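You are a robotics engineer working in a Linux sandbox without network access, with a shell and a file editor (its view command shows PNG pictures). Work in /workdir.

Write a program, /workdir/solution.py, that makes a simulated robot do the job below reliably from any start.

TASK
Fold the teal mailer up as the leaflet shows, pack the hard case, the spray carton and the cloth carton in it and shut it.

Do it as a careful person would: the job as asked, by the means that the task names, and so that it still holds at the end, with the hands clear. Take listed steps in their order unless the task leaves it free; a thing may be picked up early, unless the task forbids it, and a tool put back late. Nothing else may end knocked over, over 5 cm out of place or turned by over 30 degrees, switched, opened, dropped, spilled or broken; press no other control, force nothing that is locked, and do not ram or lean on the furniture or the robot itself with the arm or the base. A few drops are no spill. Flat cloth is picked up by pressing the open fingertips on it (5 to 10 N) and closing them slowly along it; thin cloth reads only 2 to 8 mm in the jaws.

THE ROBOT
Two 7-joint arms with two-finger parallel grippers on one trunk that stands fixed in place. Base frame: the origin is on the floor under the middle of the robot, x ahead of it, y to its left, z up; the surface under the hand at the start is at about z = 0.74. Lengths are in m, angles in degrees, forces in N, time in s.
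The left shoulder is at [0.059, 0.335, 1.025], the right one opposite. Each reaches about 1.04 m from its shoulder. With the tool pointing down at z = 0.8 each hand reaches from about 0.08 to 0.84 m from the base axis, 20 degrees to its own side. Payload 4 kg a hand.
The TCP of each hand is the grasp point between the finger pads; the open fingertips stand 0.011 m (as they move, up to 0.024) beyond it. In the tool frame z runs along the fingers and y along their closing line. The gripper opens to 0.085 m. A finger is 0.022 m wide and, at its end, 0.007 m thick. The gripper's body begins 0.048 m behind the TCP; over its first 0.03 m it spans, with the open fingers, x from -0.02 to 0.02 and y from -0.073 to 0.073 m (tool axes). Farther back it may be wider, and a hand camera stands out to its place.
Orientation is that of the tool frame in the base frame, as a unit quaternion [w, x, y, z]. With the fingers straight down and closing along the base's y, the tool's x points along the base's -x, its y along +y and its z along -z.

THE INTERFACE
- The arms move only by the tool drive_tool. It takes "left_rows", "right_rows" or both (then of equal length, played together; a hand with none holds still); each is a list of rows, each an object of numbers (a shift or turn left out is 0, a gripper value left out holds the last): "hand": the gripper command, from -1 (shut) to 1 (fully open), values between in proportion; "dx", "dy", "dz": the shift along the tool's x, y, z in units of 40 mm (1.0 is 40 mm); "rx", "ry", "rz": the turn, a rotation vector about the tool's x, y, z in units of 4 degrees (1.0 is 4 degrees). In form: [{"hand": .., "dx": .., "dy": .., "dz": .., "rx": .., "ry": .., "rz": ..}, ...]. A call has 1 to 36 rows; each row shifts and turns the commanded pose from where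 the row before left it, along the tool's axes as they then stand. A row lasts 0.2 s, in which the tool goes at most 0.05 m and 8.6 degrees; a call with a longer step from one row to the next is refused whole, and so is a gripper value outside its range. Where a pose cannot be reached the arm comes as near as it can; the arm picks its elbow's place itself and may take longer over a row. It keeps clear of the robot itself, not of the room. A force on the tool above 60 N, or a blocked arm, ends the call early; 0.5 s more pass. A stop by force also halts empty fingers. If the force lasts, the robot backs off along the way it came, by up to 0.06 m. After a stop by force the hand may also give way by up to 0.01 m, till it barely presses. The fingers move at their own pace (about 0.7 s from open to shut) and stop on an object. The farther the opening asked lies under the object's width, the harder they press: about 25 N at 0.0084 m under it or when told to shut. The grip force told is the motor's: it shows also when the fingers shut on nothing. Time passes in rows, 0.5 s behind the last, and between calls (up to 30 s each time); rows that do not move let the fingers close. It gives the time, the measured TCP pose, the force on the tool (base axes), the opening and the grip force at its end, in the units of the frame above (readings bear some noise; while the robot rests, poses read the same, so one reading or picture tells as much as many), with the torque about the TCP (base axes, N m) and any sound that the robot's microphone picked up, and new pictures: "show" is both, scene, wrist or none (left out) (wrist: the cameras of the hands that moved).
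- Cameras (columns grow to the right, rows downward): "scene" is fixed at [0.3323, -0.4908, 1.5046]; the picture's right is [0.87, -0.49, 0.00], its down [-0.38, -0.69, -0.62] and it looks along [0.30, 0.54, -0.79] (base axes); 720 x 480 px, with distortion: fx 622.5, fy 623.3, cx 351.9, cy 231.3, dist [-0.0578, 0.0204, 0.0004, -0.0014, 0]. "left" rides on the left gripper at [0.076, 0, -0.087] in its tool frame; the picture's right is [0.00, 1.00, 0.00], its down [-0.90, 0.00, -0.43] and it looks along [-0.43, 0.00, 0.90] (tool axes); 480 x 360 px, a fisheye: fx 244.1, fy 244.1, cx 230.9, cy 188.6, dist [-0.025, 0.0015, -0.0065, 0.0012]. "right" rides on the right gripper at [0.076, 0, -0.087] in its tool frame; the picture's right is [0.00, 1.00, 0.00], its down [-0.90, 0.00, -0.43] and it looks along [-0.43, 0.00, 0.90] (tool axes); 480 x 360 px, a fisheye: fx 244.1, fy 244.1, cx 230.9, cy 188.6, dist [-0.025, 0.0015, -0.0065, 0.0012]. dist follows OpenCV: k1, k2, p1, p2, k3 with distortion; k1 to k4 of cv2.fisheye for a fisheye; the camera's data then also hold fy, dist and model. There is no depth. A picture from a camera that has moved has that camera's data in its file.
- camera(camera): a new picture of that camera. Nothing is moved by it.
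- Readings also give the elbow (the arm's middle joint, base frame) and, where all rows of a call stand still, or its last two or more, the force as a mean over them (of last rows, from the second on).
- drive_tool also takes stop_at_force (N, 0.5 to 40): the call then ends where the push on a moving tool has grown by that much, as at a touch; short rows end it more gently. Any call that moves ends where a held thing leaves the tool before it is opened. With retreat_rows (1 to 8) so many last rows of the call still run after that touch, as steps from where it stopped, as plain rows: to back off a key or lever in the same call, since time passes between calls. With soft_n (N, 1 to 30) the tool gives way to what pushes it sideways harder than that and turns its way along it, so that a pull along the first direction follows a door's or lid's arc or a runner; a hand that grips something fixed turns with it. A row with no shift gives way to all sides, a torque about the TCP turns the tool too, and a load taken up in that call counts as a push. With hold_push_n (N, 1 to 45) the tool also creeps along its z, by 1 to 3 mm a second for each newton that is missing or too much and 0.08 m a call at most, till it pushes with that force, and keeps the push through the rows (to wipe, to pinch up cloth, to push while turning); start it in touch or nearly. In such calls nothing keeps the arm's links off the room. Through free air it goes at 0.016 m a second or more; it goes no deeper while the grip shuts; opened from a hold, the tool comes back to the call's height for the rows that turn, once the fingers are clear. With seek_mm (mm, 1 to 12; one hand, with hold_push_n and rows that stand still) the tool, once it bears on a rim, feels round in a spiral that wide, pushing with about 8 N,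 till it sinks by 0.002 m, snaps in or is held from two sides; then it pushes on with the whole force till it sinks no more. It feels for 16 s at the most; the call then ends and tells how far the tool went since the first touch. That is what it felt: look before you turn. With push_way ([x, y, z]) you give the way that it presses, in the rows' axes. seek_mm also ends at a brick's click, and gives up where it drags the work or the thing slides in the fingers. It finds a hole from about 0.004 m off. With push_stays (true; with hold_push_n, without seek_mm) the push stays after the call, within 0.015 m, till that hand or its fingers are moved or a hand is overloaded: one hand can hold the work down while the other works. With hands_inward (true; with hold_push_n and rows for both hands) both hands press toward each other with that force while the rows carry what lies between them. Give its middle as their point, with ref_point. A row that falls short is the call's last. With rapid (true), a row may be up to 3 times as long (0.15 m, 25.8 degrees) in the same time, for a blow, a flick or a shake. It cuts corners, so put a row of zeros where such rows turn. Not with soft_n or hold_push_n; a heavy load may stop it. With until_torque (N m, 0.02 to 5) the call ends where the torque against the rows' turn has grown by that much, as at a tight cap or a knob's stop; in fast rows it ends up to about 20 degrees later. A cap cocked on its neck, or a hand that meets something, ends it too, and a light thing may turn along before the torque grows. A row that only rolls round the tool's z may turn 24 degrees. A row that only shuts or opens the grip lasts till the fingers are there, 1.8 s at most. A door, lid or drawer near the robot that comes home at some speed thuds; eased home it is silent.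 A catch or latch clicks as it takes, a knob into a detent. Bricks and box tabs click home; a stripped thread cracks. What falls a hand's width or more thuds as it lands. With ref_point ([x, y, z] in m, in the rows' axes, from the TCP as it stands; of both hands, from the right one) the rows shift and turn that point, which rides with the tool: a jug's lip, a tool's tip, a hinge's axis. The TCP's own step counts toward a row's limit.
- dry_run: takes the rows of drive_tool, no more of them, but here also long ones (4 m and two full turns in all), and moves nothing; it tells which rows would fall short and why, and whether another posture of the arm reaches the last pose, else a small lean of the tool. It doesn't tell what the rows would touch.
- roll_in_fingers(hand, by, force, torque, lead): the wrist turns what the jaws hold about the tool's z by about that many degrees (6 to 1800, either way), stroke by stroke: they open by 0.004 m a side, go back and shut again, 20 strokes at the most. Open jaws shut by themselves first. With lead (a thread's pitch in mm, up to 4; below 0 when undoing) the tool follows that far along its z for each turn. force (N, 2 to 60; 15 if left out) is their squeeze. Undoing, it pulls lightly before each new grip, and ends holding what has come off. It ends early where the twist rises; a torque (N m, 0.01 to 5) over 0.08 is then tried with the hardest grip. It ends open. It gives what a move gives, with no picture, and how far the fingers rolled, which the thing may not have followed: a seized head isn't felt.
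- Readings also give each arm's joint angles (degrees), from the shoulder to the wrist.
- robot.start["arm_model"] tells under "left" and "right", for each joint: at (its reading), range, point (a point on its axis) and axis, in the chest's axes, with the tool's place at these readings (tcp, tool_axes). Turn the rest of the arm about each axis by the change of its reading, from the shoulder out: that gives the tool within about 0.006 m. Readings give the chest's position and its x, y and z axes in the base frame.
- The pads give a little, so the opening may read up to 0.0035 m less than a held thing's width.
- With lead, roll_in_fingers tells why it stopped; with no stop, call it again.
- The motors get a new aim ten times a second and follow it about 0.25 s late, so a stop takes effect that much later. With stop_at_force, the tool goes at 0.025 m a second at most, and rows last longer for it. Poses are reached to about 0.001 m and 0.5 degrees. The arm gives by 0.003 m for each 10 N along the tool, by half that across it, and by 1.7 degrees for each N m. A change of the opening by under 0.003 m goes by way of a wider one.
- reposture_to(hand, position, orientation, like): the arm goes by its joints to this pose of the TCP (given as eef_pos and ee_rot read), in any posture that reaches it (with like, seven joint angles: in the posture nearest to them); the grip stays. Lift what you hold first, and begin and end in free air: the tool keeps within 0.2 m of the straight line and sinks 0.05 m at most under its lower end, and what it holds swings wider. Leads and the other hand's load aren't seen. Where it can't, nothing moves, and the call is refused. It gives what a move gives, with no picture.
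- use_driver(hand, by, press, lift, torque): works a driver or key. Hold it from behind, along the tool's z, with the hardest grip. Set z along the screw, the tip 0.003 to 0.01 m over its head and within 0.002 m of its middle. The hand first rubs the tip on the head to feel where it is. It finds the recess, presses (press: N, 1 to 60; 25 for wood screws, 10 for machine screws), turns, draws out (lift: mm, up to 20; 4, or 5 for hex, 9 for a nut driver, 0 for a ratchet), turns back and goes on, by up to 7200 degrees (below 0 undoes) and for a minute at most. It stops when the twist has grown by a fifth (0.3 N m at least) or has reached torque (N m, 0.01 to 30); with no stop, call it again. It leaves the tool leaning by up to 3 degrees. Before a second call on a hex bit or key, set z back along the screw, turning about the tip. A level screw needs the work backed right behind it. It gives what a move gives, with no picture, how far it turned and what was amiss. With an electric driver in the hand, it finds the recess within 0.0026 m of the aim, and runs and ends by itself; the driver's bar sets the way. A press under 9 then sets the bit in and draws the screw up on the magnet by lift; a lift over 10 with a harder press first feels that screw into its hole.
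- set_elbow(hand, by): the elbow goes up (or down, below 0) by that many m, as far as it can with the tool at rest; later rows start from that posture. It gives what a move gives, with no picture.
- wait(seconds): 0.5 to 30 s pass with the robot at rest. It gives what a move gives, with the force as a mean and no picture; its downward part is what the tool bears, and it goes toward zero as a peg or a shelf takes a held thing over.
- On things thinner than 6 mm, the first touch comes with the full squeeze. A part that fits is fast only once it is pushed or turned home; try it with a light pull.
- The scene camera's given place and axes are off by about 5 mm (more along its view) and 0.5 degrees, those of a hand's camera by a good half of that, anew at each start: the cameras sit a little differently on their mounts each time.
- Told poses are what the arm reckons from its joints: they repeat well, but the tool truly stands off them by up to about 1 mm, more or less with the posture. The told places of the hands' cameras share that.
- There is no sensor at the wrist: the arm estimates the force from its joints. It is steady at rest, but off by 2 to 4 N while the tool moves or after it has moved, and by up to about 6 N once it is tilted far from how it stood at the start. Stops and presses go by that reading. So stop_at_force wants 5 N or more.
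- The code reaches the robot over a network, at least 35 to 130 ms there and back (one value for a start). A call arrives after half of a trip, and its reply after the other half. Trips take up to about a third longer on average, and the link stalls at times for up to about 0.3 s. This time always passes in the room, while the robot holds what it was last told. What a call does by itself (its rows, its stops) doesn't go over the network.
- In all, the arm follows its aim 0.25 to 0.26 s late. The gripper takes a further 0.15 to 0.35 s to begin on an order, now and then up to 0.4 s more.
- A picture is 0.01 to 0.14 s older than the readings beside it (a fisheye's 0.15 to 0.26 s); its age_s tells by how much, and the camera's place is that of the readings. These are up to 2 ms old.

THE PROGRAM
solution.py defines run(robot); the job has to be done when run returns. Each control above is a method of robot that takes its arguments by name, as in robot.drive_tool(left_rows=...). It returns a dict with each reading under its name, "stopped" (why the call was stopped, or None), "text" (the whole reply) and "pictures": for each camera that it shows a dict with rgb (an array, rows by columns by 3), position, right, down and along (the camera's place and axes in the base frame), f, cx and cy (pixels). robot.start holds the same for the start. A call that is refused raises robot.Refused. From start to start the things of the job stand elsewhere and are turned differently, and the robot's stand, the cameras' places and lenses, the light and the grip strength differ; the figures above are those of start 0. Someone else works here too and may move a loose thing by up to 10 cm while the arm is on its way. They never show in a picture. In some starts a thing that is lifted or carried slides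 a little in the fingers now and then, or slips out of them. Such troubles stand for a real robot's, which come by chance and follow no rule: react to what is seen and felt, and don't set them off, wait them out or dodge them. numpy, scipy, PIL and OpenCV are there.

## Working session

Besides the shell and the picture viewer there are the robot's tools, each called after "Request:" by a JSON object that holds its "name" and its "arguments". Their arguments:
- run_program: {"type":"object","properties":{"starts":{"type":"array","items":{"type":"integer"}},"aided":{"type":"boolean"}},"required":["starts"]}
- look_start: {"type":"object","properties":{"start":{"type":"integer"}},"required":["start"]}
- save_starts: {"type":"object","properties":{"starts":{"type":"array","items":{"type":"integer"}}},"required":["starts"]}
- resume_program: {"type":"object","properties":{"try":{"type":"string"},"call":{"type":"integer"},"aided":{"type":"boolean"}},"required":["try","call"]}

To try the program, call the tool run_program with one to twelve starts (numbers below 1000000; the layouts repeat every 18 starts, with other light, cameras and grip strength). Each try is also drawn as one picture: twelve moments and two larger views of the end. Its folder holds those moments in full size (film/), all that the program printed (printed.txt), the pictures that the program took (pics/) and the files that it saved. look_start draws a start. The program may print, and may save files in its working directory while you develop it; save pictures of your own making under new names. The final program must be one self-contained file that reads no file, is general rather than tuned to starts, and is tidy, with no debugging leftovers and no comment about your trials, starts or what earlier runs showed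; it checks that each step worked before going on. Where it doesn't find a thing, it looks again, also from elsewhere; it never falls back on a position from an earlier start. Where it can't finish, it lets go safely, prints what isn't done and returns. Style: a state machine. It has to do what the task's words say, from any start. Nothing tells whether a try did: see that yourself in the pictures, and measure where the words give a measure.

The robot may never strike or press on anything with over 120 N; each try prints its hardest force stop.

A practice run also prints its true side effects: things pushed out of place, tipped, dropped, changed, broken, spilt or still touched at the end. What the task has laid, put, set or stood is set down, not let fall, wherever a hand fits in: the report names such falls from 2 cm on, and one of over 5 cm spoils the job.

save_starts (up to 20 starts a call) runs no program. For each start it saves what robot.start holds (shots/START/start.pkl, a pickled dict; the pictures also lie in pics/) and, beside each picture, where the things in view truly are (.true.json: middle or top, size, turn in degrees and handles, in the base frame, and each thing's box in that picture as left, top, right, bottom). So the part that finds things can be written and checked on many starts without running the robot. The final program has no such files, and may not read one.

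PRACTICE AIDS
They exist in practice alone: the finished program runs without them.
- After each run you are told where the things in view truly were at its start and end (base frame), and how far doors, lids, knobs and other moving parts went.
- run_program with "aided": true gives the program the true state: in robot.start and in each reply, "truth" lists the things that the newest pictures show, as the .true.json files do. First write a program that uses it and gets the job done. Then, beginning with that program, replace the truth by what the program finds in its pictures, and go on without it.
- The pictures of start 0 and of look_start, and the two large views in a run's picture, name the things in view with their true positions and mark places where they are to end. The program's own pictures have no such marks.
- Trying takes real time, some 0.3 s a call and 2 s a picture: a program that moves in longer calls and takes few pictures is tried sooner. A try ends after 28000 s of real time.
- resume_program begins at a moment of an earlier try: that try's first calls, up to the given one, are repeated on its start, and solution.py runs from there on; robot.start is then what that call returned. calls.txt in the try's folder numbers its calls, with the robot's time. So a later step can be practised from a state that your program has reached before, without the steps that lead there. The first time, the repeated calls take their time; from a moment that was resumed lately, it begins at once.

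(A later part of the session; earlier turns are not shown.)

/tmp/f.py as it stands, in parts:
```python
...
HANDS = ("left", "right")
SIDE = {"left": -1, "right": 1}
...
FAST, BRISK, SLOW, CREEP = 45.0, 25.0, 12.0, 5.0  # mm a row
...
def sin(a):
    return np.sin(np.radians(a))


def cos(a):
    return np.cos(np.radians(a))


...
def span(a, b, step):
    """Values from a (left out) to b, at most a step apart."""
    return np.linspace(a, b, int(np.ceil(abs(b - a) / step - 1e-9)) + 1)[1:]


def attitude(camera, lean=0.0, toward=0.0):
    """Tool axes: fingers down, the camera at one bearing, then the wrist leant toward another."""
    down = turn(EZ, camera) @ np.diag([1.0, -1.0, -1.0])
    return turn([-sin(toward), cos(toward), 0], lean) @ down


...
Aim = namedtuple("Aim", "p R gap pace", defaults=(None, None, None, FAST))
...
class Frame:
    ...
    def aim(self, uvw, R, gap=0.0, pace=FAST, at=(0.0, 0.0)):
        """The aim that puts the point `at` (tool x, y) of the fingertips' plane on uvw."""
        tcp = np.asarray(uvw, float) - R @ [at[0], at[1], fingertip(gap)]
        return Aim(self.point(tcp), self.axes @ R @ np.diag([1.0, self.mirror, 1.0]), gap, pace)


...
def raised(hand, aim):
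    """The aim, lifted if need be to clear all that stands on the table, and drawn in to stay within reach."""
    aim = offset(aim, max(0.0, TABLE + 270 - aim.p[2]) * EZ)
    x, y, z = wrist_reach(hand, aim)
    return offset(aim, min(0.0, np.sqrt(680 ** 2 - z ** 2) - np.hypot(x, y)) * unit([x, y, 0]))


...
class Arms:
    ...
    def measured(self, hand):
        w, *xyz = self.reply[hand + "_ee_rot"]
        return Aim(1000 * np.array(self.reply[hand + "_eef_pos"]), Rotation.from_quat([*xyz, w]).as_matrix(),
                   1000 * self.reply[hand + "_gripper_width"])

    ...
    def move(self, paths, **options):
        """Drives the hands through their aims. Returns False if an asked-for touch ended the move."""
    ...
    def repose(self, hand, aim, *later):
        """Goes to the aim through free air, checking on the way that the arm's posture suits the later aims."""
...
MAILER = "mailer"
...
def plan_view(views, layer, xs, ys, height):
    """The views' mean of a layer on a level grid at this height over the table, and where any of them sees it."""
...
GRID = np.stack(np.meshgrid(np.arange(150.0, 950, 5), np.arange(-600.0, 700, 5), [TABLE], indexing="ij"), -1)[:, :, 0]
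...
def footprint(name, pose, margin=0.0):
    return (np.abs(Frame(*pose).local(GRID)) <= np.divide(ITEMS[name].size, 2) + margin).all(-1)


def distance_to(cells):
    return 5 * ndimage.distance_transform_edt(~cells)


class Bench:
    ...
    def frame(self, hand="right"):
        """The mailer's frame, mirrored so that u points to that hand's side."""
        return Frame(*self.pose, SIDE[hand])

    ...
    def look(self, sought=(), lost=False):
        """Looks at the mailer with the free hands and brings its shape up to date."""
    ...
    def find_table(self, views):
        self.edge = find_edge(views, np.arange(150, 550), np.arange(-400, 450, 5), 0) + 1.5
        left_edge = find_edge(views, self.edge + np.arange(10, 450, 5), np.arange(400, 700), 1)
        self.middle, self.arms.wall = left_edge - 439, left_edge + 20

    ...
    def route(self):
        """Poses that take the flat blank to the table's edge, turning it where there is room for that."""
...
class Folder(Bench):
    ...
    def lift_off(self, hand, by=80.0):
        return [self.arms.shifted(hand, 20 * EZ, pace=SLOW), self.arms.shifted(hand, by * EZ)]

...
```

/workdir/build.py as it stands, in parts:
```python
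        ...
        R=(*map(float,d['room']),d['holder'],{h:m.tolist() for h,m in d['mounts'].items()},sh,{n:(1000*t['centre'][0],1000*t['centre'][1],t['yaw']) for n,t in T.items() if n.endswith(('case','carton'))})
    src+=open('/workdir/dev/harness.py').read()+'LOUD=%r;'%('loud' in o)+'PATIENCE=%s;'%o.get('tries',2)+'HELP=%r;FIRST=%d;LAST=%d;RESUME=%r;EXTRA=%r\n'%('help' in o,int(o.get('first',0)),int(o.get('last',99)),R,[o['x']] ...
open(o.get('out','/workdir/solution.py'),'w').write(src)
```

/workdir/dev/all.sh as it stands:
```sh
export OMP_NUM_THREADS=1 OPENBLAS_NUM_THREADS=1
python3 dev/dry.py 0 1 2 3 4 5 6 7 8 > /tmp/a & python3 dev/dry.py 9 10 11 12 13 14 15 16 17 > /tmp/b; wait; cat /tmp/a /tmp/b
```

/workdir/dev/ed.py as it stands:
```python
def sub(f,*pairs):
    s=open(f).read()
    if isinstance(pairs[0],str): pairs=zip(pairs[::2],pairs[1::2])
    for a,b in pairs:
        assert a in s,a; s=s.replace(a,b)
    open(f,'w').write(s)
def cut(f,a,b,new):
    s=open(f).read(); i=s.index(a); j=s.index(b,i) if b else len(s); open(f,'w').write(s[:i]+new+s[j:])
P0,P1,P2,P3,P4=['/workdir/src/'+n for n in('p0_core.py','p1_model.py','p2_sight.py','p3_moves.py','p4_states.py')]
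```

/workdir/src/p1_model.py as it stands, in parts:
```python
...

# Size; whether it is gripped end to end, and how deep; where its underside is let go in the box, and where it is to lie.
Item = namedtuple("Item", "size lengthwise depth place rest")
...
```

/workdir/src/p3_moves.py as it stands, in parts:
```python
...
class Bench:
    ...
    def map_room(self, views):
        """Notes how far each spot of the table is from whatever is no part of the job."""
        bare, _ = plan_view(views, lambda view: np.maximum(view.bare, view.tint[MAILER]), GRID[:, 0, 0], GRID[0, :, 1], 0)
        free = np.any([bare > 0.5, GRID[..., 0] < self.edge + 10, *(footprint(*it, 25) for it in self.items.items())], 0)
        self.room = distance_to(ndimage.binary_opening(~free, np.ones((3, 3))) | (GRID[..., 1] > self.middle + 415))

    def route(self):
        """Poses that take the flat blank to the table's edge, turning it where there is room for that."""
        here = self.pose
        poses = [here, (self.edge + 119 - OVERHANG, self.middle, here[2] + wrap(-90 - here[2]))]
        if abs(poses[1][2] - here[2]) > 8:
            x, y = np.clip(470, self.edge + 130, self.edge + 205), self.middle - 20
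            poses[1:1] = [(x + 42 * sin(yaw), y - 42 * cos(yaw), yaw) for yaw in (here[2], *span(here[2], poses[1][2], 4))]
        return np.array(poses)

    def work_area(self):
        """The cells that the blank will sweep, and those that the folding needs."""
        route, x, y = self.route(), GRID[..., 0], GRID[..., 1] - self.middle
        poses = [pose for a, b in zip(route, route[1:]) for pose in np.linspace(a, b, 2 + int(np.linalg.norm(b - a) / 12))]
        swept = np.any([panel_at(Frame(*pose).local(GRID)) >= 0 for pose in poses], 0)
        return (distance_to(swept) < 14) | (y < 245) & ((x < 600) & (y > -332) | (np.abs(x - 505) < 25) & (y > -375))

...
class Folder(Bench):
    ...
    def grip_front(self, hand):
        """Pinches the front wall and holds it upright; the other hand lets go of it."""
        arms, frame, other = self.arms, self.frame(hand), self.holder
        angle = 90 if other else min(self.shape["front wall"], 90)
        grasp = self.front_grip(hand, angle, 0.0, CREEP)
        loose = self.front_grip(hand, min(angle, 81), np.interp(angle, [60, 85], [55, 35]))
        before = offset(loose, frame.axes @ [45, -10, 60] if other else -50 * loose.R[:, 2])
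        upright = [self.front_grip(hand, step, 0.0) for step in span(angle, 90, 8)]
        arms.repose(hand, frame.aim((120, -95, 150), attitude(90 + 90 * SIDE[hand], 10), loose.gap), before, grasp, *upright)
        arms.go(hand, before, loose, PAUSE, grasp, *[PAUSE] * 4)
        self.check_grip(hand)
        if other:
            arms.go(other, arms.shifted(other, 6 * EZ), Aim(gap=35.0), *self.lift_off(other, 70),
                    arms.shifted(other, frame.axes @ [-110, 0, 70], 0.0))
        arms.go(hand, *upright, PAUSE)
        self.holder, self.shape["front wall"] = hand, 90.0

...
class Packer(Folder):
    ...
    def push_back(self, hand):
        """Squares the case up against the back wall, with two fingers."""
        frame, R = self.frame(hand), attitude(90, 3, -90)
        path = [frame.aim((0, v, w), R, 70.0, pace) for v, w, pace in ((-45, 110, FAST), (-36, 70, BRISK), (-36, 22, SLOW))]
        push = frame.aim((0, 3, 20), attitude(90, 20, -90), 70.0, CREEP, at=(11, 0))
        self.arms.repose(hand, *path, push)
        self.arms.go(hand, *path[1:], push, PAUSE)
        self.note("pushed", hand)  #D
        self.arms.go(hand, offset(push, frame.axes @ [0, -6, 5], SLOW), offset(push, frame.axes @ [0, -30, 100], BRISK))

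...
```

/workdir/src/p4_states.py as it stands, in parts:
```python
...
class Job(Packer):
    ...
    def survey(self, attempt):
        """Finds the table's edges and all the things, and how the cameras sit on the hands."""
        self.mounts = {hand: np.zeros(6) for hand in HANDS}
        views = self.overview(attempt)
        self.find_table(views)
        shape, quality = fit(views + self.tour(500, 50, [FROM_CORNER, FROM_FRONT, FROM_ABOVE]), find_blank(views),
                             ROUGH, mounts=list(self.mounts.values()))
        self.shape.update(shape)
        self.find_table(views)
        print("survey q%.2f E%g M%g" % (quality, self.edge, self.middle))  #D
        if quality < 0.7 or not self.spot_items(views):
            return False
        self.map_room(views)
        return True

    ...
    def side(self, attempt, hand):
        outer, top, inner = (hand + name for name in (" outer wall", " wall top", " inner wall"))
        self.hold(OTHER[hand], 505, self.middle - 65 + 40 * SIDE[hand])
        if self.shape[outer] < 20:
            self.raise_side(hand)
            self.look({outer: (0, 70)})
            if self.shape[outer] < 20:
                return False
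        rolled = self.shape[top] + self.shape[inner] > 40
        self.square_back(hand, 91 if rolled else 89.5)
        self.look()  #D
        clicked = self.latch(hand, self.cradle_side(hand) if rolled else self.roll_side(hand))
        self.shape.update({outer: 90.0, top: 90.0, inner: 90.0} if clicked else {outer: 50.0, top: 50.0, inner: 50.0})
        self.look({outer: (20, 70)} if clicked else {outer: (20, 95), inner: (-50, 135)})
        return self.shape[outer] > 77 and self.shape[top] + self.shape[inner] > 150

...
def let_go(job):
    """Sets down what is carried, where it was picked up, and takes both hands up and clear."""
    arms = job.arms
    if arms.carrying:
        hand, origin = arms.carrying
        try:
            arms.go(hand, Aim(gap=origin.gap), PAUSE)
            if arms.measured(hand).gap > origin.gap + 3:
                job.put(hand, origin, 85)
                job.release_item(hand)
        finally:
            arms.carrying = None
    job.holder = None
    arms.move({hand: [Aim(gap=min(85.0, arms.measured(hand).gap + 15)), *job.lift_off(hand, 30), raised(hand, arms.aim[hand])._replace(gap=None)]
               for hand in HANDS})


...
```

```bash
cd /workdir; cat > /tmp/e.py <<'E'
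import sys; sys.path[:0]=['/workdir/dev']
from ed import *
sub(P1,"# Size; whether it is gripped end to end, and how deep; where its underside is let go in the box, and where it is to lie.",
"# Size; whether it is gripped end to end, and how deep; where in the box its underside is let go, and is to lie.")
sub(P3,"""        bare, _ = plan_view(views, lambda view: np.maximum(view.bare, view.tint[MAILER]), GRID[:, 0, 0], GRID[0, :, 1], 0)
        free = np.any([bare > 0.5, GRID[..., 0] < self.edge + 10, *(footprint(*it, 25) for it in self.items.items())], 0)
        self.room = distance_to(ndimage.binary_opening(~free, np.ones((3, 3))) | (GRID[..., 1] > self.middle + 415))
""","""        x, y = GRID[..., 0], GRID[..., 1]
        bare, _ = plan_view(views, lambda view: np.maximum(view.bare, view.tint[MAILER]), x[:, 0], y[0], 0)
        free = np.any([bare > 0.5, x < self.edge + 10, *(footprint(*item, 25) for item in self.items.items())], 0)
        self.room = distance_to(ndimage.binary_opening(~free, np.ones((3, 3))) | (y > self.middle + 415))
""",
"""            poses[1:1] = [(x + 42 * sin(yaw), y - 42 * cos(yaw), yaw) for yaw in (here[2], *span(here[2], poses[1][2], 4))]
""","""            yaws = here[2], *span(here[2], poses[1][2], 4)
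            poses[1:1] = [(x + 42 * sin(yaw), y - 42 * cos(yaw), yaw) for yaw in yaws]
""",
"""        poses = [pose for a, b in zip(route, route[1:]) for pose in np.linspace(a, b, 2 + int(np.linalg.norm(b - a) / 12))]
""","""        poses = [pose for a, b in zip(route, route[1:])
                 for pose in np.linspace(a, b, 2 + int(np.linalg.norm(b - a) / 12))]
""",
"""        arms.repose(hand, frame.aim((120, -95, 150), attitude(90 + 90 * SIDE[hand], 10), loose.gap), before, grasp, *upright)
""","""        above = frame.aim((120, -95, 150), attitude(90 + 90 * SIDE[hand], 10), loose.gap)
        arms.repose(hand, above, before, grasp, *upright)
""",
"""        path = [frame.aim((0, v, w), R, 70.0, pace) for v, w, pace in ((-45, 110, FAST), (-36, 70, BRISK), (-36, 22, SLOW))]
""","""        path = [frame.aim((0, v, w), R, 70.0, pace)
                for v, w, pace in ((-45, 110, FAST), (-36, 70, BRISK), (-36, 22, SLOW))]
""")
sub(P4,"""    arms.move({hand: [Aim(gap=min(85.0, arms.measured(hand).gap + 15)), *job.lift_off(hand, 30), raised(hand, arms.aim[hand])._replace(gap=None)]
               for hand in HANDS})
""","""    arms.move({hand: [Aim(gap=min(85.0, arms.measured(hand).gap + 15)), *job.lift_off(hand, 30),
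                      raised(hand, arms.aim[hand])._replace(gap=None)] for hand in HANDS})
""",
"""        self.shape.update(shape)
        self.find_table(views)
""","""        self.shape.update(shape)
        self.find_table(views)  # more exactly, now that the cameras' mounts are known
""","""        self.look()  #D
""","")
E
python3 /tmp/e.py; python3 build.py help && sh dev/all.sh 2>&1 | tail -20 | cut -c1-200; python3 build.py tries=9
```

```text
0 300 0 t944 set_back:leaf 11;
1 250 0 t899 set_back:leaf 11;
2 300 0 t888 set_back:leaf 11;
3 350 50 t894 change_posture:hh 1;
4 300 0 t897 set_back:leaf 11;
5 400 0 t869 
6 400 0 t865 
7 300 0 t895 set_back:leaf 11;
8 300 0 t932 set_back:leaf 11;
9 350 100 t892 change_posture:hh 1; pick:wall 11; snap:wall 11;
10 250 0 t905 set_back:leaf 11;
11 350 50 t847 change_posture:hh 1;
12 400 0 t851 
13 300 0 t928 set_back:leaf 11;
14 350 50 t891 change_posture:hh 1;
15 400 0 t851 
16 300 0 t972 set_back:leaf 11;
17 350 50 t941 change_posture:hh 1;
```

Request:
{"name": "run_program", "arguments": {"starts": [18,19,20,21,24,25,27,30]}}

```text
start 18: the program ran to its end; ended at 937 s after 325 calls; force stops 0; side effects: none; picture: runs/062_start18/film.png
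truly, at the start (base frame, m): teal mailer middle [0.573, 0.109, 0.741], turned 72.0 degrees; hard case middle [0.595, 0.382, 0.757], turned -149.0 degrees; teal mailer inside top [0.569, 0.11, 0.743], turned 72.0 degrees; spray carton middle [0.339, -0.098, 0.751], turned 63.0 degrees; cloth carton middle [0.479, -0.204, 0.749], turned -47.0 degrees; teal mailer right back ear middle [0.53, 0.255, 0.741], turned to 0.0 degrees (shut 90.0, open 0.0); teal mailer right lid wing middle [0.443, 0.273, 0.741], turned to 0.0 degrees (shut 90.0, open 0.0); teal mailer right inner wall middle [0.637, 0.303, 0.741], turned to 0.0 degrees (shut 90.0, open 0.0); teal mailer right wall top middle [0.626, 0.27, 0.741], turned to 0.0 degrees (shut 90.0, open 0.0); teal mailer right outer wall middle [0.615, 0.237, 0.741], turned to -0.0 degrees (shut 90.0, open 0.0); teal mailer left inner wall middle [0.509, -0.085, 0.741], turned to 0.0 degrees (shut 90.0, open 0.0); teal mailer left wall top middle [0.52, -0.052, 0.741], turned to 0.0 degrees (shut 90.0, open 0.0); teal mailer back wall middle [0.489, 0.137, 0.741], turned to -0.0 degrees (shut 90.0, open 0.0); teal mailer left outer wall middle [0.531, -0.019, 0.741], turned to -0.0 degrees (shut 90.0, open 0.0); teal mailer lid middle [0.407, 0.164, 0.741], turned to -0.0 degrees (shut 90.0, open 0.0); teal mailer right front ear middle [0.695, 0.2, 0.741], turned to -0.0 degrees (shut 90.0, open 0.0)
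truly, at the end (base frame, m): teal mailer middle [0.464, -0.016, 0.741], turned -93.0 degrees; teal mailer right wall top middle [0.458, -0.116, 0.804], turned to 90.8 degrees (shut 90.0, open 0.0); teal mailer left wall top middle [0.469, 0.084, 0.804], turned to 92.5 degrees (shut 90.0, open 0.0); teal mailer right outer wall middle [0.458, -0.12, 0.773], turned to 89.6 degrees (shut 90.0, open 0.0); teal mailer right lid wing middle [0.46, -0.106, 0.779], turned to 94.7 degrees (shut 90.0, open 0.0); teal mailer right inner wall middle [0.459, -0.113, 0.773], turned to 88.6 degrees (shut 90.0, open 0.0); teal mailer left lid wing middle [0.469, 0.075, 0.779], turned to 91.4 degrees (shut 90.0, open 0.0); teal mailer left outer wall middle [0.469, 0.087, 0.773], turned to 89.6 degrees (shut 90.0, open 0.0); teal mailer left inner wall middle [0.469, 0.08, 0.773], turned to 86.9 degrees (shut 90.0, open 0.0); teal mailer lid middle [0.464, -0.016, 0.802], turned to 91.2 degrees (shut 90.0, open 0.0); teal mailer front wall middle [0.405, -0.013, 0.773], turned to 85.8 degrees (shut 90.0, open 0.0); teal mailer tuck flap middle [0.41, -0.013, 0.772], turned to 88.3 degrees (shut 90.0, open 0.0); hand nut middle [0.523, -0.49, 0.878], turned -90.0 degrees; clamp flange middle [0.523, -0.49, 0.859], turned -90.0 degrees; teal mailer back wall middle [0.519, -0.019, 0.773], turned to 91.2 degrees (shut 90.0, open 0.0); worn wheel middle [0.578, -0.345, 0.754], turned -50.0 degrees
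truly, parts that move: teal mailer right back ear turns from 90 (shut) to 0 (open) degrees: 0 at the start, -76.6 to 156.2 on the way, 89.5 at the end; teal mailer right lid wing turns from 90 (shut) to 0 (open) degrees: 0 at the start, 0 to 160 on the way, 94.7 at the end; teal mailer right inner wall turns from 90 (shut) to 0 (open) degrees: 0 at the start, 0 to 99 on the way, 88.6 at the end; teal mailer right wall top turns from 90 (shut) to 0 (open) degrees: 0 at the start, 0 to 99.3 on the way, 90.8 at the end; teal mailer right outer wall turns from 90 (shut) to 0 (open) degrees: -0 at the start, -0 to 90.4 on the way, 89.6 at the end; teal mailer left inner wall turns from 90 (shut) to 0 (open) degrees: 0 at the start, -0.5 to 99.1 on the way, 86.9 at the end; teal mailer left wall top turns from 90 (shut) to 0 (open) degrees: 0 at the start, -0.8 to 99.1 on the way, 92.5 at the end; teal mailer back wall turns from 90 (shut) to 0 (open) degrees: -0 at the start, -0.4 to 161.7 on the way, 91.2 at the end
The mailer is folded, packed and shut.

start 19: the program ran to its end; ended at 877 s after 302 calls; force stops 0; side effects: none; picture: runs/062_start19/film.png
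truly, at the start (base frame, m): teal mailer middle [0.423, 0.081, 0.741], turned -90.0 degrees; hard case middle [0.364, 0.371, 0.757], turned 36.0 degrees; teal mailer inside top [0.427, 0.081, 0.743], turned -90.0 degrees; spray carton middle [0.346, -0.208, 0.751], turned -154.0 degrees; cloth carton middle [0.519, -0.213, 0.749], turned -80.0 degrees; teal mailer right inner wall middle [0.423, -0.123, 0.741], turned to 0.0 degrees (shut 90.0, open 0.0); worn wheel middle [0.528, -0.345, 0.754], turned -50.0 degrees; teal mailer left inner wall middle [0.424, 0.285, 0.741], turned to 0.0 degrees (shut 90.0, open 0.0); teal mailer left wall top middle [0.424, 0.251, 0.741], turned to 0.0 degrees (shut 90.0, open 0.0); teal mailer left outer wall middle [0.424, 0.216, 0.741], turned to -0.0 degrees (shut 90.0, open 0.0); teal mailer left back ear middle [0.51, 0.206, 0.741], turned to 0.0 degrees (shut 90.0, open 0.0); teal mailer right wall top middle [0.423, -0.089, 0.741], turned to 0.0 degrees (shut 90.0, open 0.0); hand nut middle [0.473, -0.49, 0.878], turned -90.0 degrees; teal mailer right back ear middle [0.51, -0.044, 0.741], turned to 0.0 degrees (shut 90.0, open 0.0); clamp flange middle [0.473, -0.49, 0.859], turned -90.0 degrees; teal mailer right outer wall middle [0.423, -0.054, 0.741], turned to -0.0 degrees (shut 90.0, open 0.0)
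truly, at the end (base frame, m): teal mailer right wall top middle [0.45, -0.115, 0.805], turned to 89.3 degrees (shut 90.0, open 0.0); teal mailer left wall top middle [0.466, 0.084, 0.804], turned to 92.2 degrees (shut 90.0, open 0.0); teal mailer right lid wing middle [0.451, -0.107, 0.779], turned to 90.3 degrees (shut 90.0, open 0.0); teal mailer right outer wall middle [0.45, -0.119, 0.773], turned to 89.6 degrees (shut 90.0, open 0.0); teal mailer right inner wall middle [0.45, -0.112, 0.774], turned to 90.1 degrees (shut 90.0, open 0.0); teal mailer left lid wing middle [0.466, 0.075, 0.779], turned to 92.4 degrees (shut 90.0, open 0.0); teal mailer left outer wall middle [0.466, 0.088, 0.773], turned to 89.6 degrees (shut 90.0, open 0.0); teal mailer left inner wall middle [0.466, 0.081, 0.773], turned to 87.2 degrees (shut 90.0, open 0.0); teal mailer lid middle [0.458, -0.015, 0.802], turned to 91.2 degrees (shut 90.0, open 0.0); hand nut middle [0.473, -0.49, 0.878], turned -90.0 degrees; teal mailer front wall middle [0.4, -0.011, 0.773], turned to 86.3 degrees (shut 90.0, open 0.0); teal mailer tuck flap middle [0.404, -0.011, 0.772], turned to 88.3 degrees (shut 90.0, open 0.0); clamp flange middle [0.473, -0.49, 0.859], turned -90.0 degrees; worn wheel middle [0.528, -0.345, 0.754], turned -50.0 degrees; teal mailer back wall middle [0.514, -0.02, 0.773], turned to 91.2 degrees (shut 90.0, open 0.0); new wheel middle [0.473, -0.49, 0.84], turned -90.0 degrees
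truly, parts that move: teal mailer right inner wall turns from 90 (shut) to 0 (open) degrees: 0 at the start, 0 to 99.5 on the way, 90.1 at the end; teal mailer left inner wall turns from 90 (shut) to 0 (open) degrees: 0 at the start, 0 to 98.9 on the way, 87.2 at the end; teal mailer left wall top turns from 90 (shut) to 0 (open) degrees: 0 at the start, -0.7 to 99 on the way, 92.2 at the end; teal mailer left outer wall turns from 90 (shut) to 0 (open) degrees: -0 at the start, -2.1 to 90.4 on the way, 89.6 at the end; teal mailer left back ear turns from 90 (shut) to 0 (open) degrees: 0 at the start, -78 to 156.6 on the way, 89.5 at the end; teal mailer right wall top turns from 90 (shut) to 0 (open) degrees: 0 at the start, 0 to 99.1 on the way, 89.3 at the end; teal mailer right back ear turns from 90 (shut) to 0 (open) degrees: 0 at the start, -78 to 151.3 on the way, 89.5 at the end; teal mailer right outer wall turns from 90 (shut) to 0 (open) degrees: -0 at the start, -0 to 90.4 on the way, 89.6 at the end
The mailer is folded, packed and shut.

start 20: the program ran to its end; ended at 908 s after 310 calls; force stops 0; side effects: none; picture: runs/062_start20/film.png
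truly, at the start (base frame, m): teal mailer middle [0.383, 0.068, 0.741], turned -86.0 degrees; hard case middle [0.608, 0.383, 0.757], turned -149.0 degrees; teal mailer inside top [0.387, 0.068, 0.743], turned -86.0 degrees; spray carton middle [0.363, -0.259, 0.751], turned 55.0 degrees; cloth carton middle [0.557, -0.214, 0.749], turned 37.0 degrees; teal mailer left back ear middle [0.462, 0.198, 0.741], turned to 0.0 degrees (shut 90.0, open 0.0); teal mailer left lid wing middle [0.55, 0.194, 0.741], turned to 0.0 degrees (shut 90.0, open 0.0); teal mailer left outer wall middle [0.375, 0.203, 0.741], turned to -0.0 degrees (shut 90.0, open 0.0); teal mailer left wall top middle [0.372, 0.238, 0.741], turned to 0.0 degrees (shut 90.0, open 0.0); teal mailer left inner wall middle [0.37, 0.272, 0.741], turned to 0.0 degrees (shut 90.0, open 0.0); teal mailer right inner wall middle [0.396, -0.135, 0.741], turned to 0.0 degrees (shut 90.0, open 0.0); teal mailer back wall middle [0.471, 0.074, 0.741], turned to -0.0 degrees (shut 90.0, open 0.0); teal mailer lid middle [0.557, 0.079, 0.741], turned to -0.0 degrees (shut 90.0, open 0.0); worn wheel middle [0.578, -0.345, 0.754], turned -50.0 degrees; teal mailer right wall top middle [0.394, -0.101, 0.741], turned to 0.0 degrees (shut 90.0, open 0.0); teal mailer right back ear middle [0.478, -0.051, 0.741], turned to 0.0 degrees (shut 90.0, open 0.0)
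truly, at the end (base frame, m): teal mailer middle [0.644, -0.132, 0.741], turned -163.0 degrees; hard case middle [0.656, -0.151, 0.76], turned 18.0 degrees; teal mailer inside top [0.645, -0.136, 0.743], turned -163.0 degrees; spray carton middle [0.603, -0.118, 0.754], turned 16.0 degrees; cloth carton middle [0.643, -0.162, 0.786], turned 10.0 degrees; teal mailer right lid wing middle [0.575, -0.218, 0.864], turned to 93.9 degrees (shut 90.0, open 0.0); teal mailer right wall top middle [0.548, -0.161, 0.805], turned to 88.5 degrees (shut 90.0, open 0.0); teal mailer tuck flap middle [0.671, -0.222, 0.923], turned to 65.1 degrees (shut 90.0, open 0.0); teal mailer right outer wall middle [0.545, -0.162, 0.773], turned to 89.6 degrees (shut 90.0, open 0.0); teal mailer right inner wall middle [0.551, -0.16, 0.774], turned to 90.8 degrees (shut 90.0, open 0.0); teal mailer lid middle [0.668, -0.211, 0.852], turned to -30.7 degrees (shut 90.0, open 0.0); hand nut middle [0.523, -0.49, 0.878], turned -90.0 degrees; clamp flange middle [0.523, -0.49, 0.859], turned -90.0 degrees; worn wheel middle [0.578, -0.345, 0.754], turned -50.0 degrees; new wheel middle [0.523, -0.49, 0.84], turned -90.0 degrees; teal mailer back wall middle [0.66, -0.185, 0.773], turned to 90.8 degrees (shut 90.0, open 0.0)
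truly, parts that move: teal mailer left back ear turns from 90 (shut) to 0 (open) degrees: 0 at the start, -76.9 to 156 on the way, 89.5 at the end; teal mailer left lid wing turns from 90 (shut) to 0 (open) degrees: 0 at the start, 0 to 156.9 on the way, 92.1 at the end; teal mailer left outer wall turns from 90 (shut) to 0 (open) degrees: -0 at the start, -1.6 to 90.4 on the way, 89.6 at the end; teal mailer left wall top turns from 90 (shut) to 0 (open) degrees: 0 at the start, -0.6 to 98.1 on the way, 91 at the end; teal mailer left inner wall turns from 90 (shut) to 0 (open) degrees: 0 at the start, 0 to 98 on the way, 88.3 at the end; teal mailer right inner wall turns from 90 (shut) to 0 (open) degrees: 0 at the start, 0 to 101.1 on the way, 90.8 at the end; teal mailer back wall turns from 90 (shut) to 0 (open) degrees: -0 at the start, -0.4 to 161.8 on the way, 90.8 at the end; teal mailer lid turns from 90 (shut) to 0 (open) degrees: -0 at the start, -60.9 to 8.6 on the way, -30.7 at the end
Trouble while laying the blank straight: the cloth carton is not in the fingers
Trouble while packing the cloth carton: the cloth carton does not go down into the box
Trouble while packing the cloth carton: the mailer does not look as it should
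Trouble while packing the cloth carton: the mailer does not look as it should
Trouble while packing the cloth carton: the mailer does not look as it should
Trouble while packing the cloth carton: the mailer does not look as it should
Trouble while packing the cloth carton: the mailer does not look as it should
Not done: packing the cloth carton; settling the cloth carton; settling the hard case; shutting the lid

start 21: the program ran to its end; ended at 882 s after 297 calls; force stops 0; side effects: none; picture: runs/062_start21/film.png
truly, at the start (base frame, m): teal mailer middle [0.494, 0.117, 0.741], turned -51.0 degrees; hard case middle [0.627, 0.423, 0.757], turned 153.0 degrees; teal mailer inside top [0.497, 0.119, 0.743], turned -51.0 degrees; spray carton middle [0.616, -0.168, 0.751], turned -138.0 degrees; cloth carton middle [0.486, -0.202, 0.749], turned 77.0 degrees; teal mailer right front ear middle [0.505, -0.035, 0.741], turned to -0.0 degrees (shut 90.0, open 0.0); teal mailer right inner wall middle [0.623, -0.041, 0.741], turned to 0.0 degrees (shut 90.0, open 0.0); teal mailer right wall top middle [0.601, -0.015, 0.741], turned to 0.0 degrees (shut 90.0, open 0.0); teal mailer right outer wall middle [0.579, 0.012, 0.741], turned to -0.0 degrees (shut 90.0, open 0.0); worn wheel middle [0.628, -0.295, 0.754], turned -50.0 degrees; teal mailer front wall middle [0.426, 0.062, 0.741], turned to 0.0 degrees (shut 90.0, open 0.0); teal mailer left back ear middle [0.482, 0.269, 0.741], turned to 0.0 degrees (shut 90.0, open 0.0); hand nut middle [0.573, -0.44, 0.878], turned -90.0 degrees; teal mailer left outer wall middle [0.408, 0.222, 0.741], turned to -0.0 degrees (shut 90.0, open 0.0); teal mailer right back ear middle [0.64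, 0.075, 0.741], turned to 0.0 degrees (shut 90.0, open 0.0); clamp flange middle [0.573, -0.44, 0.859], turned -90.0 degrees
truly, at the end (base frame, m): teal mailer right wall top middle [0.456, -0.104, 0.805], turned to 89.7 degrees (shut 90.0, open 0.0); teal mailer left wall top middle [0.469, 0.096, 0.805], turned to 89.2 degrees (shut 90.0, open 0.0); teal mailer right lid wing middle [0.457, -0.095, 0.779], turned to 91.8 degrees (shut 90.0, open 0.0); teal mailer right outer wall middle [0.456, -0.107, 0.773], turned to 89.6 degrees (shut 90.0, open 0.0); teal mailer right inner wall middle [0.456, -0.1, 0.774], turned to 89.6 degrees (shut 90.0, open 0.0); teal mailer left outer wall middle [0.469, 0.099, 0.773], turned to 89.6 degrees (shut 90.0, open 0.0); teal mailer left lid wing middle [0.469, 0.086, 0.779], turned to 95.6 degrees (shut 90.0, open 0.0); teal mailer left inner wall middle [0.469, 0.092, 0.774], turned to 90.2 degrees (shut 90.0, open 0.0); teal mailer lid middle [0.463, -0.004, 0.802], turned to 91.2 degrees (shut 90.0, open 0.0); hand nut middle [0.573, -0.44, 0.878], turned -90.0 degrees; teal mailer front wall middle [0.404, 0.0, 0.773], turned to 85.5 degrees (shut 90.0, open 0.0); teal mailer tuck flap middle [0.408, 0.0, 0.772], turned to 88.3 degrees (shut 90.0, open 0.0); clamp flange middle [0.573, -0.44, 0.859], turned -90.0 degrees; teal mailer back wall middle [0.518, -0.007, 0.773], turned to 91.2 degrees (shut 90.0, open 0.0); new wheel middle [0.573, -0.44, 0.84], turned -90.0 degrees; polishing wheel middle [0.573, -0.44, 0.812], turned -90.0 degrees
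truly, parts that move: teal mailer right front ear turns from 90 (shut) to 0 (open) degrees: -0 at the start, -6.7 to 151.7 on the way, 89.5 at the end; teal mailer right inner wall turns from 90 (shut) to 0 (open) degrees: 0 at the start, 0 to 98.8 on the way, 89.6 at the end; teal mailer right wall top turns from 90 (shut) to 0 (open) degrees: 0 at the start, 0 to 99.2 on the way, 89.7 at the end; teal mailer right outer wall turns from 90 (shut) to 0 (open) degrees: -0 at the start, -0 to 90.4 on the way, 89.6 at the end; teal mailer front wall turns from 90 (shut) to 0 (open) degrees: 0 at the start, -3.4 to 90 on the way, 85.5 at the end; teal mailer left back ear turns from 90 (shut) to 0 (open) degrees: 0 at the start, -76.8 to 159.1 on the way, 90 at the end; teal mailer left outer wall turns from 90 (shut) to 0 (open) degrees: -0 at the start, -1.8 to 90.4 on the way, 89.6 at the end; teal mailer right back ear turns from 90 (shut) to 0 (open) degrees: 0 at the start, -76.8 to 154.4 on the way, 89.5 at the end
The mailer is folded, packed and shut.

start 24: the program ran to its end; ended at 818 s after 283 calls; force stops 0; side effects: none; picture: runs/062_start24/film.png
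truly, at the start (base frame, m): teal mailer middle [0.55, -0.012, 0.741], turned -74.0 degrees; hard case middle [0.499, 0.383, 0.757], turned 43.0 degrees; teal mailer inside top [0.554, -0.011, 0.743], turned -74.0 degrees; spray carton middle [0.504, -0.276, 0.751], turned 76.0 degrees; cloth carton middle [0.727, -0.183, 0.749], turned -158.0 degrees; teal mailer left inner wall middle [0.492, 0.184, 0.741], turned to 0.0 degrees (shut 90.0, open 0.0); teal mailer left wall top middle [0.502, 0.151, 0.741], turned to 0.0 degrees (shut 90.0, open 0.0); teal mailer left back ear middle [0.598, 0.133, 0.741], turned to 0.0 degrees (shut 90.0, open 0.0); teal mailer left outer wall middle [0.512, 0.118, 0.741], turned to -0.0 degrees (shut 90.0, open 0.0); teal mailer left lid wing middle [0.685, 0.148, 0.741], turned to 0.0 degrees (shut 90.0, open 0.0); teal mailer right front ear middle [0.502, -0.156, 0.741], turned to -0.0 degrees (shut 90.0, open 0.0); teal mailer left front ear middle [0.431, 0.084, 0.741], turned to -0.0 degrees (shut 90.0, open 0.0); teal mailer front wall middle [0.466, -0.037, 0.741], turned to 0.0 degrees (shut 90.0, open 0.0); teal mailer right outer wall middle [0.588, -0.141, 0.741], turned to -0.0 degrees (shut 90.0, open 0.0); teal mailer back wall middle [0.634, 0.013, 0.741], turned to -0.0 degrees (shut 90.0, open 0.0); teal mailer right wall top middle [0.598, -0.175, 0.741], turned to 0.0 degrees (shut 90.0, open 0.0)
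truly, at the end (base frame, m): teal mailer right wall top middle [0.479, -0.118, 0.805], turned to 90.0 degrees (shut 90.0, open 0.0); teal mailer left wall top middle [0.489, 0.082, 0.804], turned to 92.1 degrees (shut 90.0, open 0.0); teal mailer right lid wing middle [0.48, -0.109, 0.779], turned to 90.7 degrees (shut 90.0, open 0.0); teal mailer right outer wall middle [0.479, -0.121, 0.773], turned to 89.6 degrees (shut 90.0, open 0.0); teal mailer right inner wall middle [0.479, -0.114, 0.774], turned to 89.4 degrees (shut 90.0, open 0.0); teal mailer left outer wall middle [0.489, 0.086, 0.773], turned to 89.6 degrees (shut 90.0, open 0.0); teal mailer left lid wing middle [0.49, 0.072, 0.779], turned to 93.9 degrees (shut 90.0, open 0.0); teal mailer left inner wall middle [0.489, 0.078, 0.773], turned to 87.3 degrees (shut 90.0, open 0.0); teal mailer lid middle [0.484, -0.018, 0.802], turned to 91.2 degrees (shut 90.0, open 0.0); teal mailer front wall middle [0.425, -0.015, 0.773], turned to 85.6 degrees (shut 90.0, open 0.0); teal mailer tuck flap middle [0.43, -0.015, 0.772], turned to 88.3 degrees (shut 90.0, open 0.0); teal mailer back wall middle [0.54, -0.021, 0.773], turned to 91.2 degrees (shut 90.0, open 0.0); hand nut middle [0.623, -0.49, 0.878], turned -90.0 degrees; clamp flange middle [0.623, -0.49, 0.859], turned -90.0 degrees; new wheel middle [0.623, -0.49, 0.84], turned -90.0 degrees; worn wheel middle [0.678, -0.345, 0.754], turned -50.0 degrees
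truly, parts that move: teal mailer left inner wall turns from 90 (shut) to 0 (open) degrees: 0 at the start, 0 to 99.2 on the way, 87.3 at the end; teal mailer left wall top turns from 90 (shut) to 0 (open) degrees: 0 at the start, -0.7 to 99 on the way, 92.1 at the end; teal mailer left back ear turns from 90 (shut) to 0 (open) degrees: 0 at the start, -77.5 to 157.9 on the way, 89.6 at the end; teal mailer left outer wall turns from 90 (shut) to 0 (open) degrees: -0 at the start, -1.3 to 90.4 on the way, 89.6 at the end; teal mailer left lid wing turns from 90 (shut) to 0 (open) degrees: 0 at the start, 0 to 159.9 on the way, 93.9 at the end; teal mailer right front ear turns from 90 (shut) to 0 (open) degrees: -0 at the start, -0.6 to 153.1 on the way, 89.5 at the end; teal mailer left front ear turns from 90 (shut) to 0 (open) degrees: -0 at the start, -0 to 152.4 on the way, 89.5 at the end; teal mailer front wall turns from 90 (shut) to 0 (open) degrees: 0 at the start, -3.3 to 89.7 on the way, 85.6 at the end
The mailer is folded, packed and shut.

start 25: the program ran to its end; ended at 909 s after 316 calls; force stops 0; side effects: none; picture: runs/062_start25/film.png
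truly, at the start (base frame, m): teal mailer middle [0.474, 0.089, 0.741], turned -112.0 degrees; hard case middle [0.426, 0.402, 0.757], turned 154.0 degrees; teal mailer inside top [0.477, 0.087, 0.743], turned -112.0 degrees; spray carton middle [0.365, -0.214, 0.751], turned -115.0 degrees; cloth carton middle [0.684, -0.164, 0.749], turned 111.0 degrees; teal mailer left inner wall middle [0.549, 0.279, 0.741], turned to 0.0 degrees (shut 90.0, open 0.0); teal mailer left wall top middle [0.536, 0.247, 0.741], turned to 0.0 degrees (shut 90.0, open 0.0); teal mailer left outer wall middle [0.523, 0.214, 0.741], turned to -0.0 degrees (shut 90.0, open 0.0); teal mailer left front ear middle [0.439, 0.237, 0.741], turned to -0.0 degrees (shut 90.0, open 0.0); teal mailer left back ear middle [0.6, 0.173, 0.741], turned to 0.0 degrees (shut 90.0, open 0.0); hand nut middle [0.523, -0.49, 0.878], turned -90.0 degrees; worn wheel middle [0.578, -0.345, 0.754], turned -50.0 degrees; clamp flange middle [0.523, -0.49, 0.859], turned -90.0 degrees; teal mailer right inner wall middle [0.398, -0.101, 0.741], turned to 0.0 degrees (shut 90.0, open 0.0); teal mailer right back ear middle [0.508, -0.059, 0.741], turned to 0.0 degrees (shut 90.0, open 0.0); teal mailer right lid wing middle [0.594, -0.083, 0.741], turned to 0.0 degrees (shut 90.0, open 0.0)
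truly, at the end (base frame, m): teal mailer right wall top middle [0.452, -0.119, 0.805], turned to 88.2 degrees (shut 90.0, open 0.0); teal mailer left wall top middle [0.469, 0.081, 0.805], turned to 90.0 degrees (shut 90.0, open 0.0); teal mailer right lid wing middle [0.454, -0.11, 0.779], turned to 92.3 degrees (shut 90.0, open 0.0); teal mailer right outer wall middle [0.452, -0.122, 0.773], turned to 89.6 degrees (shut 90.0, open 0.0); teal mailer right inner wall middle [0.453, -0.115, 0.774], turned to 91.1 degrees (shut 90.0, open 0.0); teal mailer left lid wing middle [0.469, 0.072, 0.779], turned to 92.3 degrees (shut 90.0, open 0.0); teal mailer left outer wall middle [0.469, 0.084, 0.773], turned to 89.6 degrees (shut 90.0, open 0.0); teal mailer left inner wall middle [0.468, 0.077, 0.774], turned to 89.4 degrees (shut 90.0, open 0.0); teal mailer lid middle [0.461, -0.019, 0.802], turned to 91.2 degrees (shut 90.0, open 0.0); teal mailer front wall middle [0.402, -0.014, 0.773], turned to 87.0 degrees (shut 90.0, open 0.0); teal mailer tuck flap middle [0.407, -0.015, 0.772], turned to 88.4 degrees (shut 90.0, open 0.0); hand nut middle [0.523, -0.49, 0.878], turned -90.0 degrees; clamp flange middle [0.523, -0.49, 0.859], turned -90.0 degrees; teal mailer back wall middle [0.516, -0.024, 0.773], turned to 91.2 degrees (shut 90.0, open 0.0); worn wheel middle [0.578, -0.345, 0.754], turned -50.0 degrees; new wheel middle [0.523, -0.49, 0.84], turned -90.0 degrees
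truly, parts that move: teal mailer left inner wall turns from 90 (shut) to 0 (open) degrees: 0 at the start, -0.3 to 98.9 on the way, 89.4 at the end; teal mailer left wall top turns from 90 (shut) to 0 (open) degrees: 0 at the start, -0.7 to 98.7 on the way, 90 at the end; teal mailer left outer wall turns from 90 (shut) to 0 (open) degrees: -0 at the start, -2.4 to 90.4 on the way, 89.6 at the end; teal mailer left front ear turns from 90 (shut) to 0 (open) degrees: -0 at the start, -0 to 152.6 on the way, 89.6 at the end; teal mailer left back ear turns from 90 (shut) to 0 (open) degrees: 0 at the start, -77.4 to 155.7 on the way, 89.8 at the end; teal mailer right inner wall turns from 90 (shut) to 0 (open) degrees: 0 at the start, 0 to 99.2 on the way, 91.1 at the end; teal mailer right back ear turns from 90 (shut) to 0 (open) degrees: 0 at the start, -77.4 to 154.1 on the way, 89.5 at the end; teal mailer right lid wing turns from 90 (shut) to 0 (open) degrees: 0 at the start, -0.3 to 156 on the way, 92.3 at the end
The mailer is folded, packed and shut.

start 27: the program ran to its end; ended at 918 s after 306 calls; force stops 0; side effects: none; picture: runs/062_start27/film.png
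truly, at the start (base frame, m): teal mailer middle [0.539, 0.206, 0.741], turned -159.0 degrees; hard case middle [0.519, 0.518, 0.757], turned 21.0 degrees; teal mailer inside top [0.541, 0.202, 0.743], turned -159.0 degrees; spray carton middle [0.483, -0.116, 0.751], turned -82.0 degrees; cloth carton middle [0.494, -0.236, 0.749], turned 20.0 degrees; teal mailer right lid wing middle [0.494, 0.001, 0.741], turned to 0.0 degrees (shut 90.0, open 0.0); teal mailer front wall middle [0.508, 0.288, 0.741], turned to 0.0 degrees (shut 90.0, open 0.0); teal mailer right front ear middle [0.392, 0.242, 0.741], turned to -0.0 degrees (shut 90.0, open 0.0); teal mailer right back ear middle [0.453, 0.08, 0.741], turned to 0.0 degrees (shut 90.0, open 0.0); teal mailer tuck flap middle [0.631, -0.035, 0.741], turned to -0.0 degrees (shut 90.0, open 0.0); teal mailer lid middle [0.601, 0.043, 0.741], turned to -0.0 degrees (shut 90.0, open 0.0); teal mailer right outer wall middle [0.413, 0.158, 0.741], turned to -0.0 degrees (shut 90.0, open 0.0); teal mailer right wall top middle [0.381, 0.145, 0.741], turned to -0.0 degrees (shut 90.0, open 0.0); teal mailer left front ear middle [0.625, 0.331, 0.741], turned to -0.0 degrees (shut 90.0, open 0.0); teal mailer back wall middle [0.571, 0.123, 0.741], turned to -0.0 degrees (shut 90.0, open 0.0); hand nut middle [0.573, -0.39, 0.878], turned -90.0 degrees
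truly, at the end (base frame, m): teal mailer right wall top middle [0.457, -0.103, 0.805], turned to 89.0 degrees (shut 90.0, open 0.0); teal mailer left wall top middle [0.465, 0.098, 0.804], turned to 90.8 degrees (shut 90.0, open 0.0); teal mailer right lid wing middle [0.458, -0.094, 0.779], turned to 90.6 degrees (shut 90.0, open 0.0); teal mailer right outer wall middle [0.457, -0.106, 0.773], turned to 89.6 degrees (shut 90.0, open 0.0); teal mailer right inner wall middle [0.457, -0.099, 0.774], turned to 90.4 degrees (shut 90.0, open 0.0); teal mailer left outer wall middle [0.465, 0.101, 0.773], turned to 89.6 degrees (shut 90.0, open 0.0); teal mailer left lid wing middle [0.466, 0.089, 0.779], turned to 91.1 degrees (shut 90.0, open 0.0); teal mailer left inner wall middle [0.465, 0.094, 0.773], turned to 88.6 degrees (shut 90.0, open 0.0); teal mailer lid middle [0.461, -0.002, 0.802], turned to 91.2 degrees (shut 90.0, open 0.0); hand nut middle [0.573, -0.39, 0.878], turned -90.0 degrees; clamp flange middle [0.573, -0.39, 0.859], turned -90.0 degrees; teal mailer front wall middle [0.402, 0.0, 0.773], turned to 85.9 degrees (shut 90.0, open 0.0); teal mailer tuck flap middle [0.407, 0.0, 0.772], turned to 88.3 degrees (shut 90.0, open 0.0); new wheel middle [0.573, -0.39, 0.84], turned -90.0 degrees; teal mailer back wall middle [0.517, -0.005, 0.773], turned to 91.2 degrees (shut 90.0, open 0.0); polishing wheel middle [0.573, -0.39, 0.812], turned -90.0 degrees
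truly, parts that move: teal mailer right lid wing turns from 90 (shut) to 0 (open) degrees: 0 at the start, 0 to 153 on the way, 90.6 at the end; teal mailer front wall turns from 90 (shut) to 0 (open) degrees: 0 at the start, -3 to 89.8 on the way, 85.9 at the end; teal mailer right front ear turns from 90 (shut) to 0 (open) degrees: -0 at the start, -3 to 152.5 on the way, 89.5 at the end; teal mailer right back ear turns from 90 (shut) to 0 (open) degrees: 0 at the start, -77.1 to 150.3 on the way, 89.5 at the end; teal mailer tuck flap turns from 90 (shut) to 0 (open) degrees: -0 at the start, -0 to 122 on the way, 88.3 at the end; teal mailer lid turns from 90 (shut) to 0 (open) degrees: -0 at the start, -60.3 to 91.2 on the way, 91.2 at the end; teal mailer right outer wall turns from 90 (shut) to 0 (open) degrees: -0 at the start, -0 to 90.4 on the way, 89.6 at the end; teal mailer right wall top turns from 90 (shut) to 0 (open) degrees: -0 at the start, -0 to 98.2 on the way, 89 at the end
Trouble while laying the blank straight: the spray carton is not in the fingers
The mailer is folded, packed and shut.

start 30: the program ran to its end; ended at 817 s after 281 calls; force stops 0; side effects: none; picture: runs/062_start30/film.png
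truly, at the start (base frame, m): teal mailer middle [0.548, 0.023, 0.741], turned -86.0 degrees; hard case middle [0.517, 0.395, 0.757], turned -48.0 degrees; teal mailer inside top [0.552, 0.023, 0.743], turned -86.0 degrees; spray carton middle [0.699, -0.193, 0.751], turned 76.0 degrees; cloth carton middle [0.463, -0.277, 0.749], turned -161.0 degrees; teal mailer left wall top middle [0.537, 0.192, 0.741], turned to 0.0 degrees (shut 90.0, open 0.0); teal mailer left inner wall middle [0.534, 0.226, 0.741], turned to 0.0 degrees (shut 90.0, open 0.0); teal mailer left outer wall middle [0.539, 0.157, 0.741], turned to -0.0 degrees (shut 90.0, open 0.0); teal mailer left front ear middle [0.453, 0.142, 0.741], turned to -0.0 degrees (shut 90.0, open 0.0); teal mailer right inner wall middle [0.561, -0.181, 0.741], turned to 0.0 degrees (shut 90.0, open 0.0); teal mailer right wall top middle [0.559, -0.147, 0.741], turned to 0.0 degrees (shut 90.0, open 0.0); teal mailer left back ear middle [0.626, 0.153, 0.741], turned to 0.0 degrees (shut 90.0, open 0.0); teal mailer right front ear middle [0.469, -0.108, 0.741], turned to -0.0 degrees (shut 90.0, open 0.0); teal mailer right outer wall middle [0.557, -0.112, 0.741], turned to -0.0 degrees (shut 90.0, open 0.0); hand nut middle [0.623, -0.49, 0.878], turned -90.0 degrees; clamp flange middle [0.623, -0.49, 0.859], turned -90.0 degrees
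truly, at the end (base frame, m): teal mailer right wall top middle [0.474, -0.119, 0.804], turned to 91.5 degrees (shut 90.0, open 0.0); teal mailer left wall top middle [0.49, 0.081, 0.804], turned to 90.4 degrees (shut 90.0, open 0.0); teal mailer right lid wing middle [0.476, -0.11, 0.779], turned to 90.4 degrees (shut 90.0, open 0.0); teal mailer right outer wall middle [0.474, -0.122, 0.773], turned to 89.6 degrees (shut 90.0, open 0.0); teal mailer right inner wall middle [0.475, -0.115, 0.773], turned to 87.8 degrees (shut 90.0, open 0.0); teal mailer left lid wing middle [0.49, 0.072, 0.779], turned to 91.8 degrees (shut 90.0, open 0.0); teal mailer left outer wall middle [0.49, 0.085, 0.773], turned to 89.6 degrees (shut 90.0, open 0.0); teal mailer left inner wall middle [0.489, 0.077, 0.773], turned to 88.9 degrees (shut 90.0, open 0.0); teal mailer lid middle [0.482, -0.019, 0.802], turned to 91.2 degrees (shut 90.0, open 0.0); teal mailer front wall middle [0.423, -0.014, 0.773], turned to 85.9 degrees (shut 90.0, open 0.0); teal mailer tuck flap middle [0.428, -0.015, 0.772], turned to 88.3 degrees (shut 90.0, open 0.0); teal mailer back wall middle [0.538, -0.023, 0.773], turned to 91.2 degrees (shut 90.0, open 0.0); hand nut middle [0.623, -0.49, 0.878], turned -90.0 degrees; clamp flange middle [0.623, -0.49, 0.859], turned -90.0 degrees; new wheel middle [0.623, -0.49, 0.84], turned -90.0 degrees; worn wheel middle [0.678, -0.345, 0.754], turned -50.0 degrees
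truly, parts that move: teal mailer left wall top turns from 90 (shut) to 0 (open) degrees: 0 at the start, -0.6 to 99.3 on the way, 90.4 at the end; teal mailer left inner wall turns from 90 (shut) to 0 (open) degrees: 0 at the start, 0 to 100 on the way, 88.9 at the end; teal mailer left outer wall turns from 90 (shut) to 0 (open) degrees: -0 at the start, -2 to 90.4 on the way, 89.6 at the end; teal mailer left front ear turns from 90 (shut) to 0 (open) degrees: -0 at the start, -0 to 152 on the way, 89.5 at the end; teal mailer right inner wall turns from 90 (shut) to 0 (open) degrees: 0 at the start, 0 to 99.5 on the way, 87.8 at the end; teal mailer right wall top turns from 90 (shut) to 0 (open) degrees: 0 at the start, 0 to 99 on the way, 91.5 at the end; teal mailer left back ear turns from 90 (shut) to 0 (open) degrees: 0 at the start, -77.1 to 155.3 on the way, 89.5 at the end; teal mailer right front ear turns from 90 (shut) to 0 (open) degrees: -0 at the start, -1.5 to 152.4 on the way, 89.5 at the end
The mailer is folded, packed and shut.
```

```bash
cd /workdir && cp -r src dev/src_062; sed -n '/packing the hard case/,$p' runs/062_start20/log.txt | cut -c1-170; head -12 runs/062_start20/log.txt | cut -c1-150
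```

```text
== t724 packing the hard case
  hard case s0.89 [608.5 385.   31. ]
look23 t760 q0.67 
== t760 making room for the cartons
  hard case s0.82 [-1.   5.   0.1]
  pushed R e[-1,-1,7] g0.0 
look25 t782 q0.69 
== t782 making room for the cartons
  hard case s0.84 [-1.  28.   0.1]
== t782 packing the spray carton
  spray carton s0.72 [ 364.5 -344.    90. ]
look28 t816 q0.70 
== t816 settling the spray carton
  spray carton s0.76 [ 35.  -19.9   0.1]
== t816 packing the cloth carton
  cloth carton s0.77 [ 644.5 -170.     1. ]
Trouble while packing the cloth carton: the cloth carton does not go down into the box
look31 t865 q0.03 FW83 BW79 x579 y-143 yaw-112
Trouble while packing the cloth carton: the mailer does not look as it should
look32 t874 q0.04 BW81 yaw-115
Trouble while packing the cloth carton: the mailer does not look as it should
look33 t883 q0.03 BW79 yaw-112
Trouble while packing the cloth carton: the mailer does not look as it should
look34 t892 q0.03 
Trouble while packing the cloth carton: the mailer does not look as it should
look35 t902 q0.04 BW81 y-140 yaw-114
Trouble while packing the cloth carton: the mailer does not look as it should
Not done: packing the cloth carton; settling the cloth carton; settling the hard case; shutting the lid
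== t0 finding the things
survey q0.99 E301.5 M40
== t17 laying the blank straight
  spray carton s0.75 [ 363.5 -258.    55. ]
repose right 0.5 30 True pick
  cloth carton s0.80 [ 557.5 -213.    37. ]
Trouble while laying the blank straight: the cloth carton is not in the fingers
== t63 laying the blank straight
  cloth carton s0.80 [ 523.5 -169.    37. ]
hover q0.79 [-0.5 -0.6 -0.1]
look4 t112 q0.98 x377 y42 yaw-91
== t112 creasing the back wall
```

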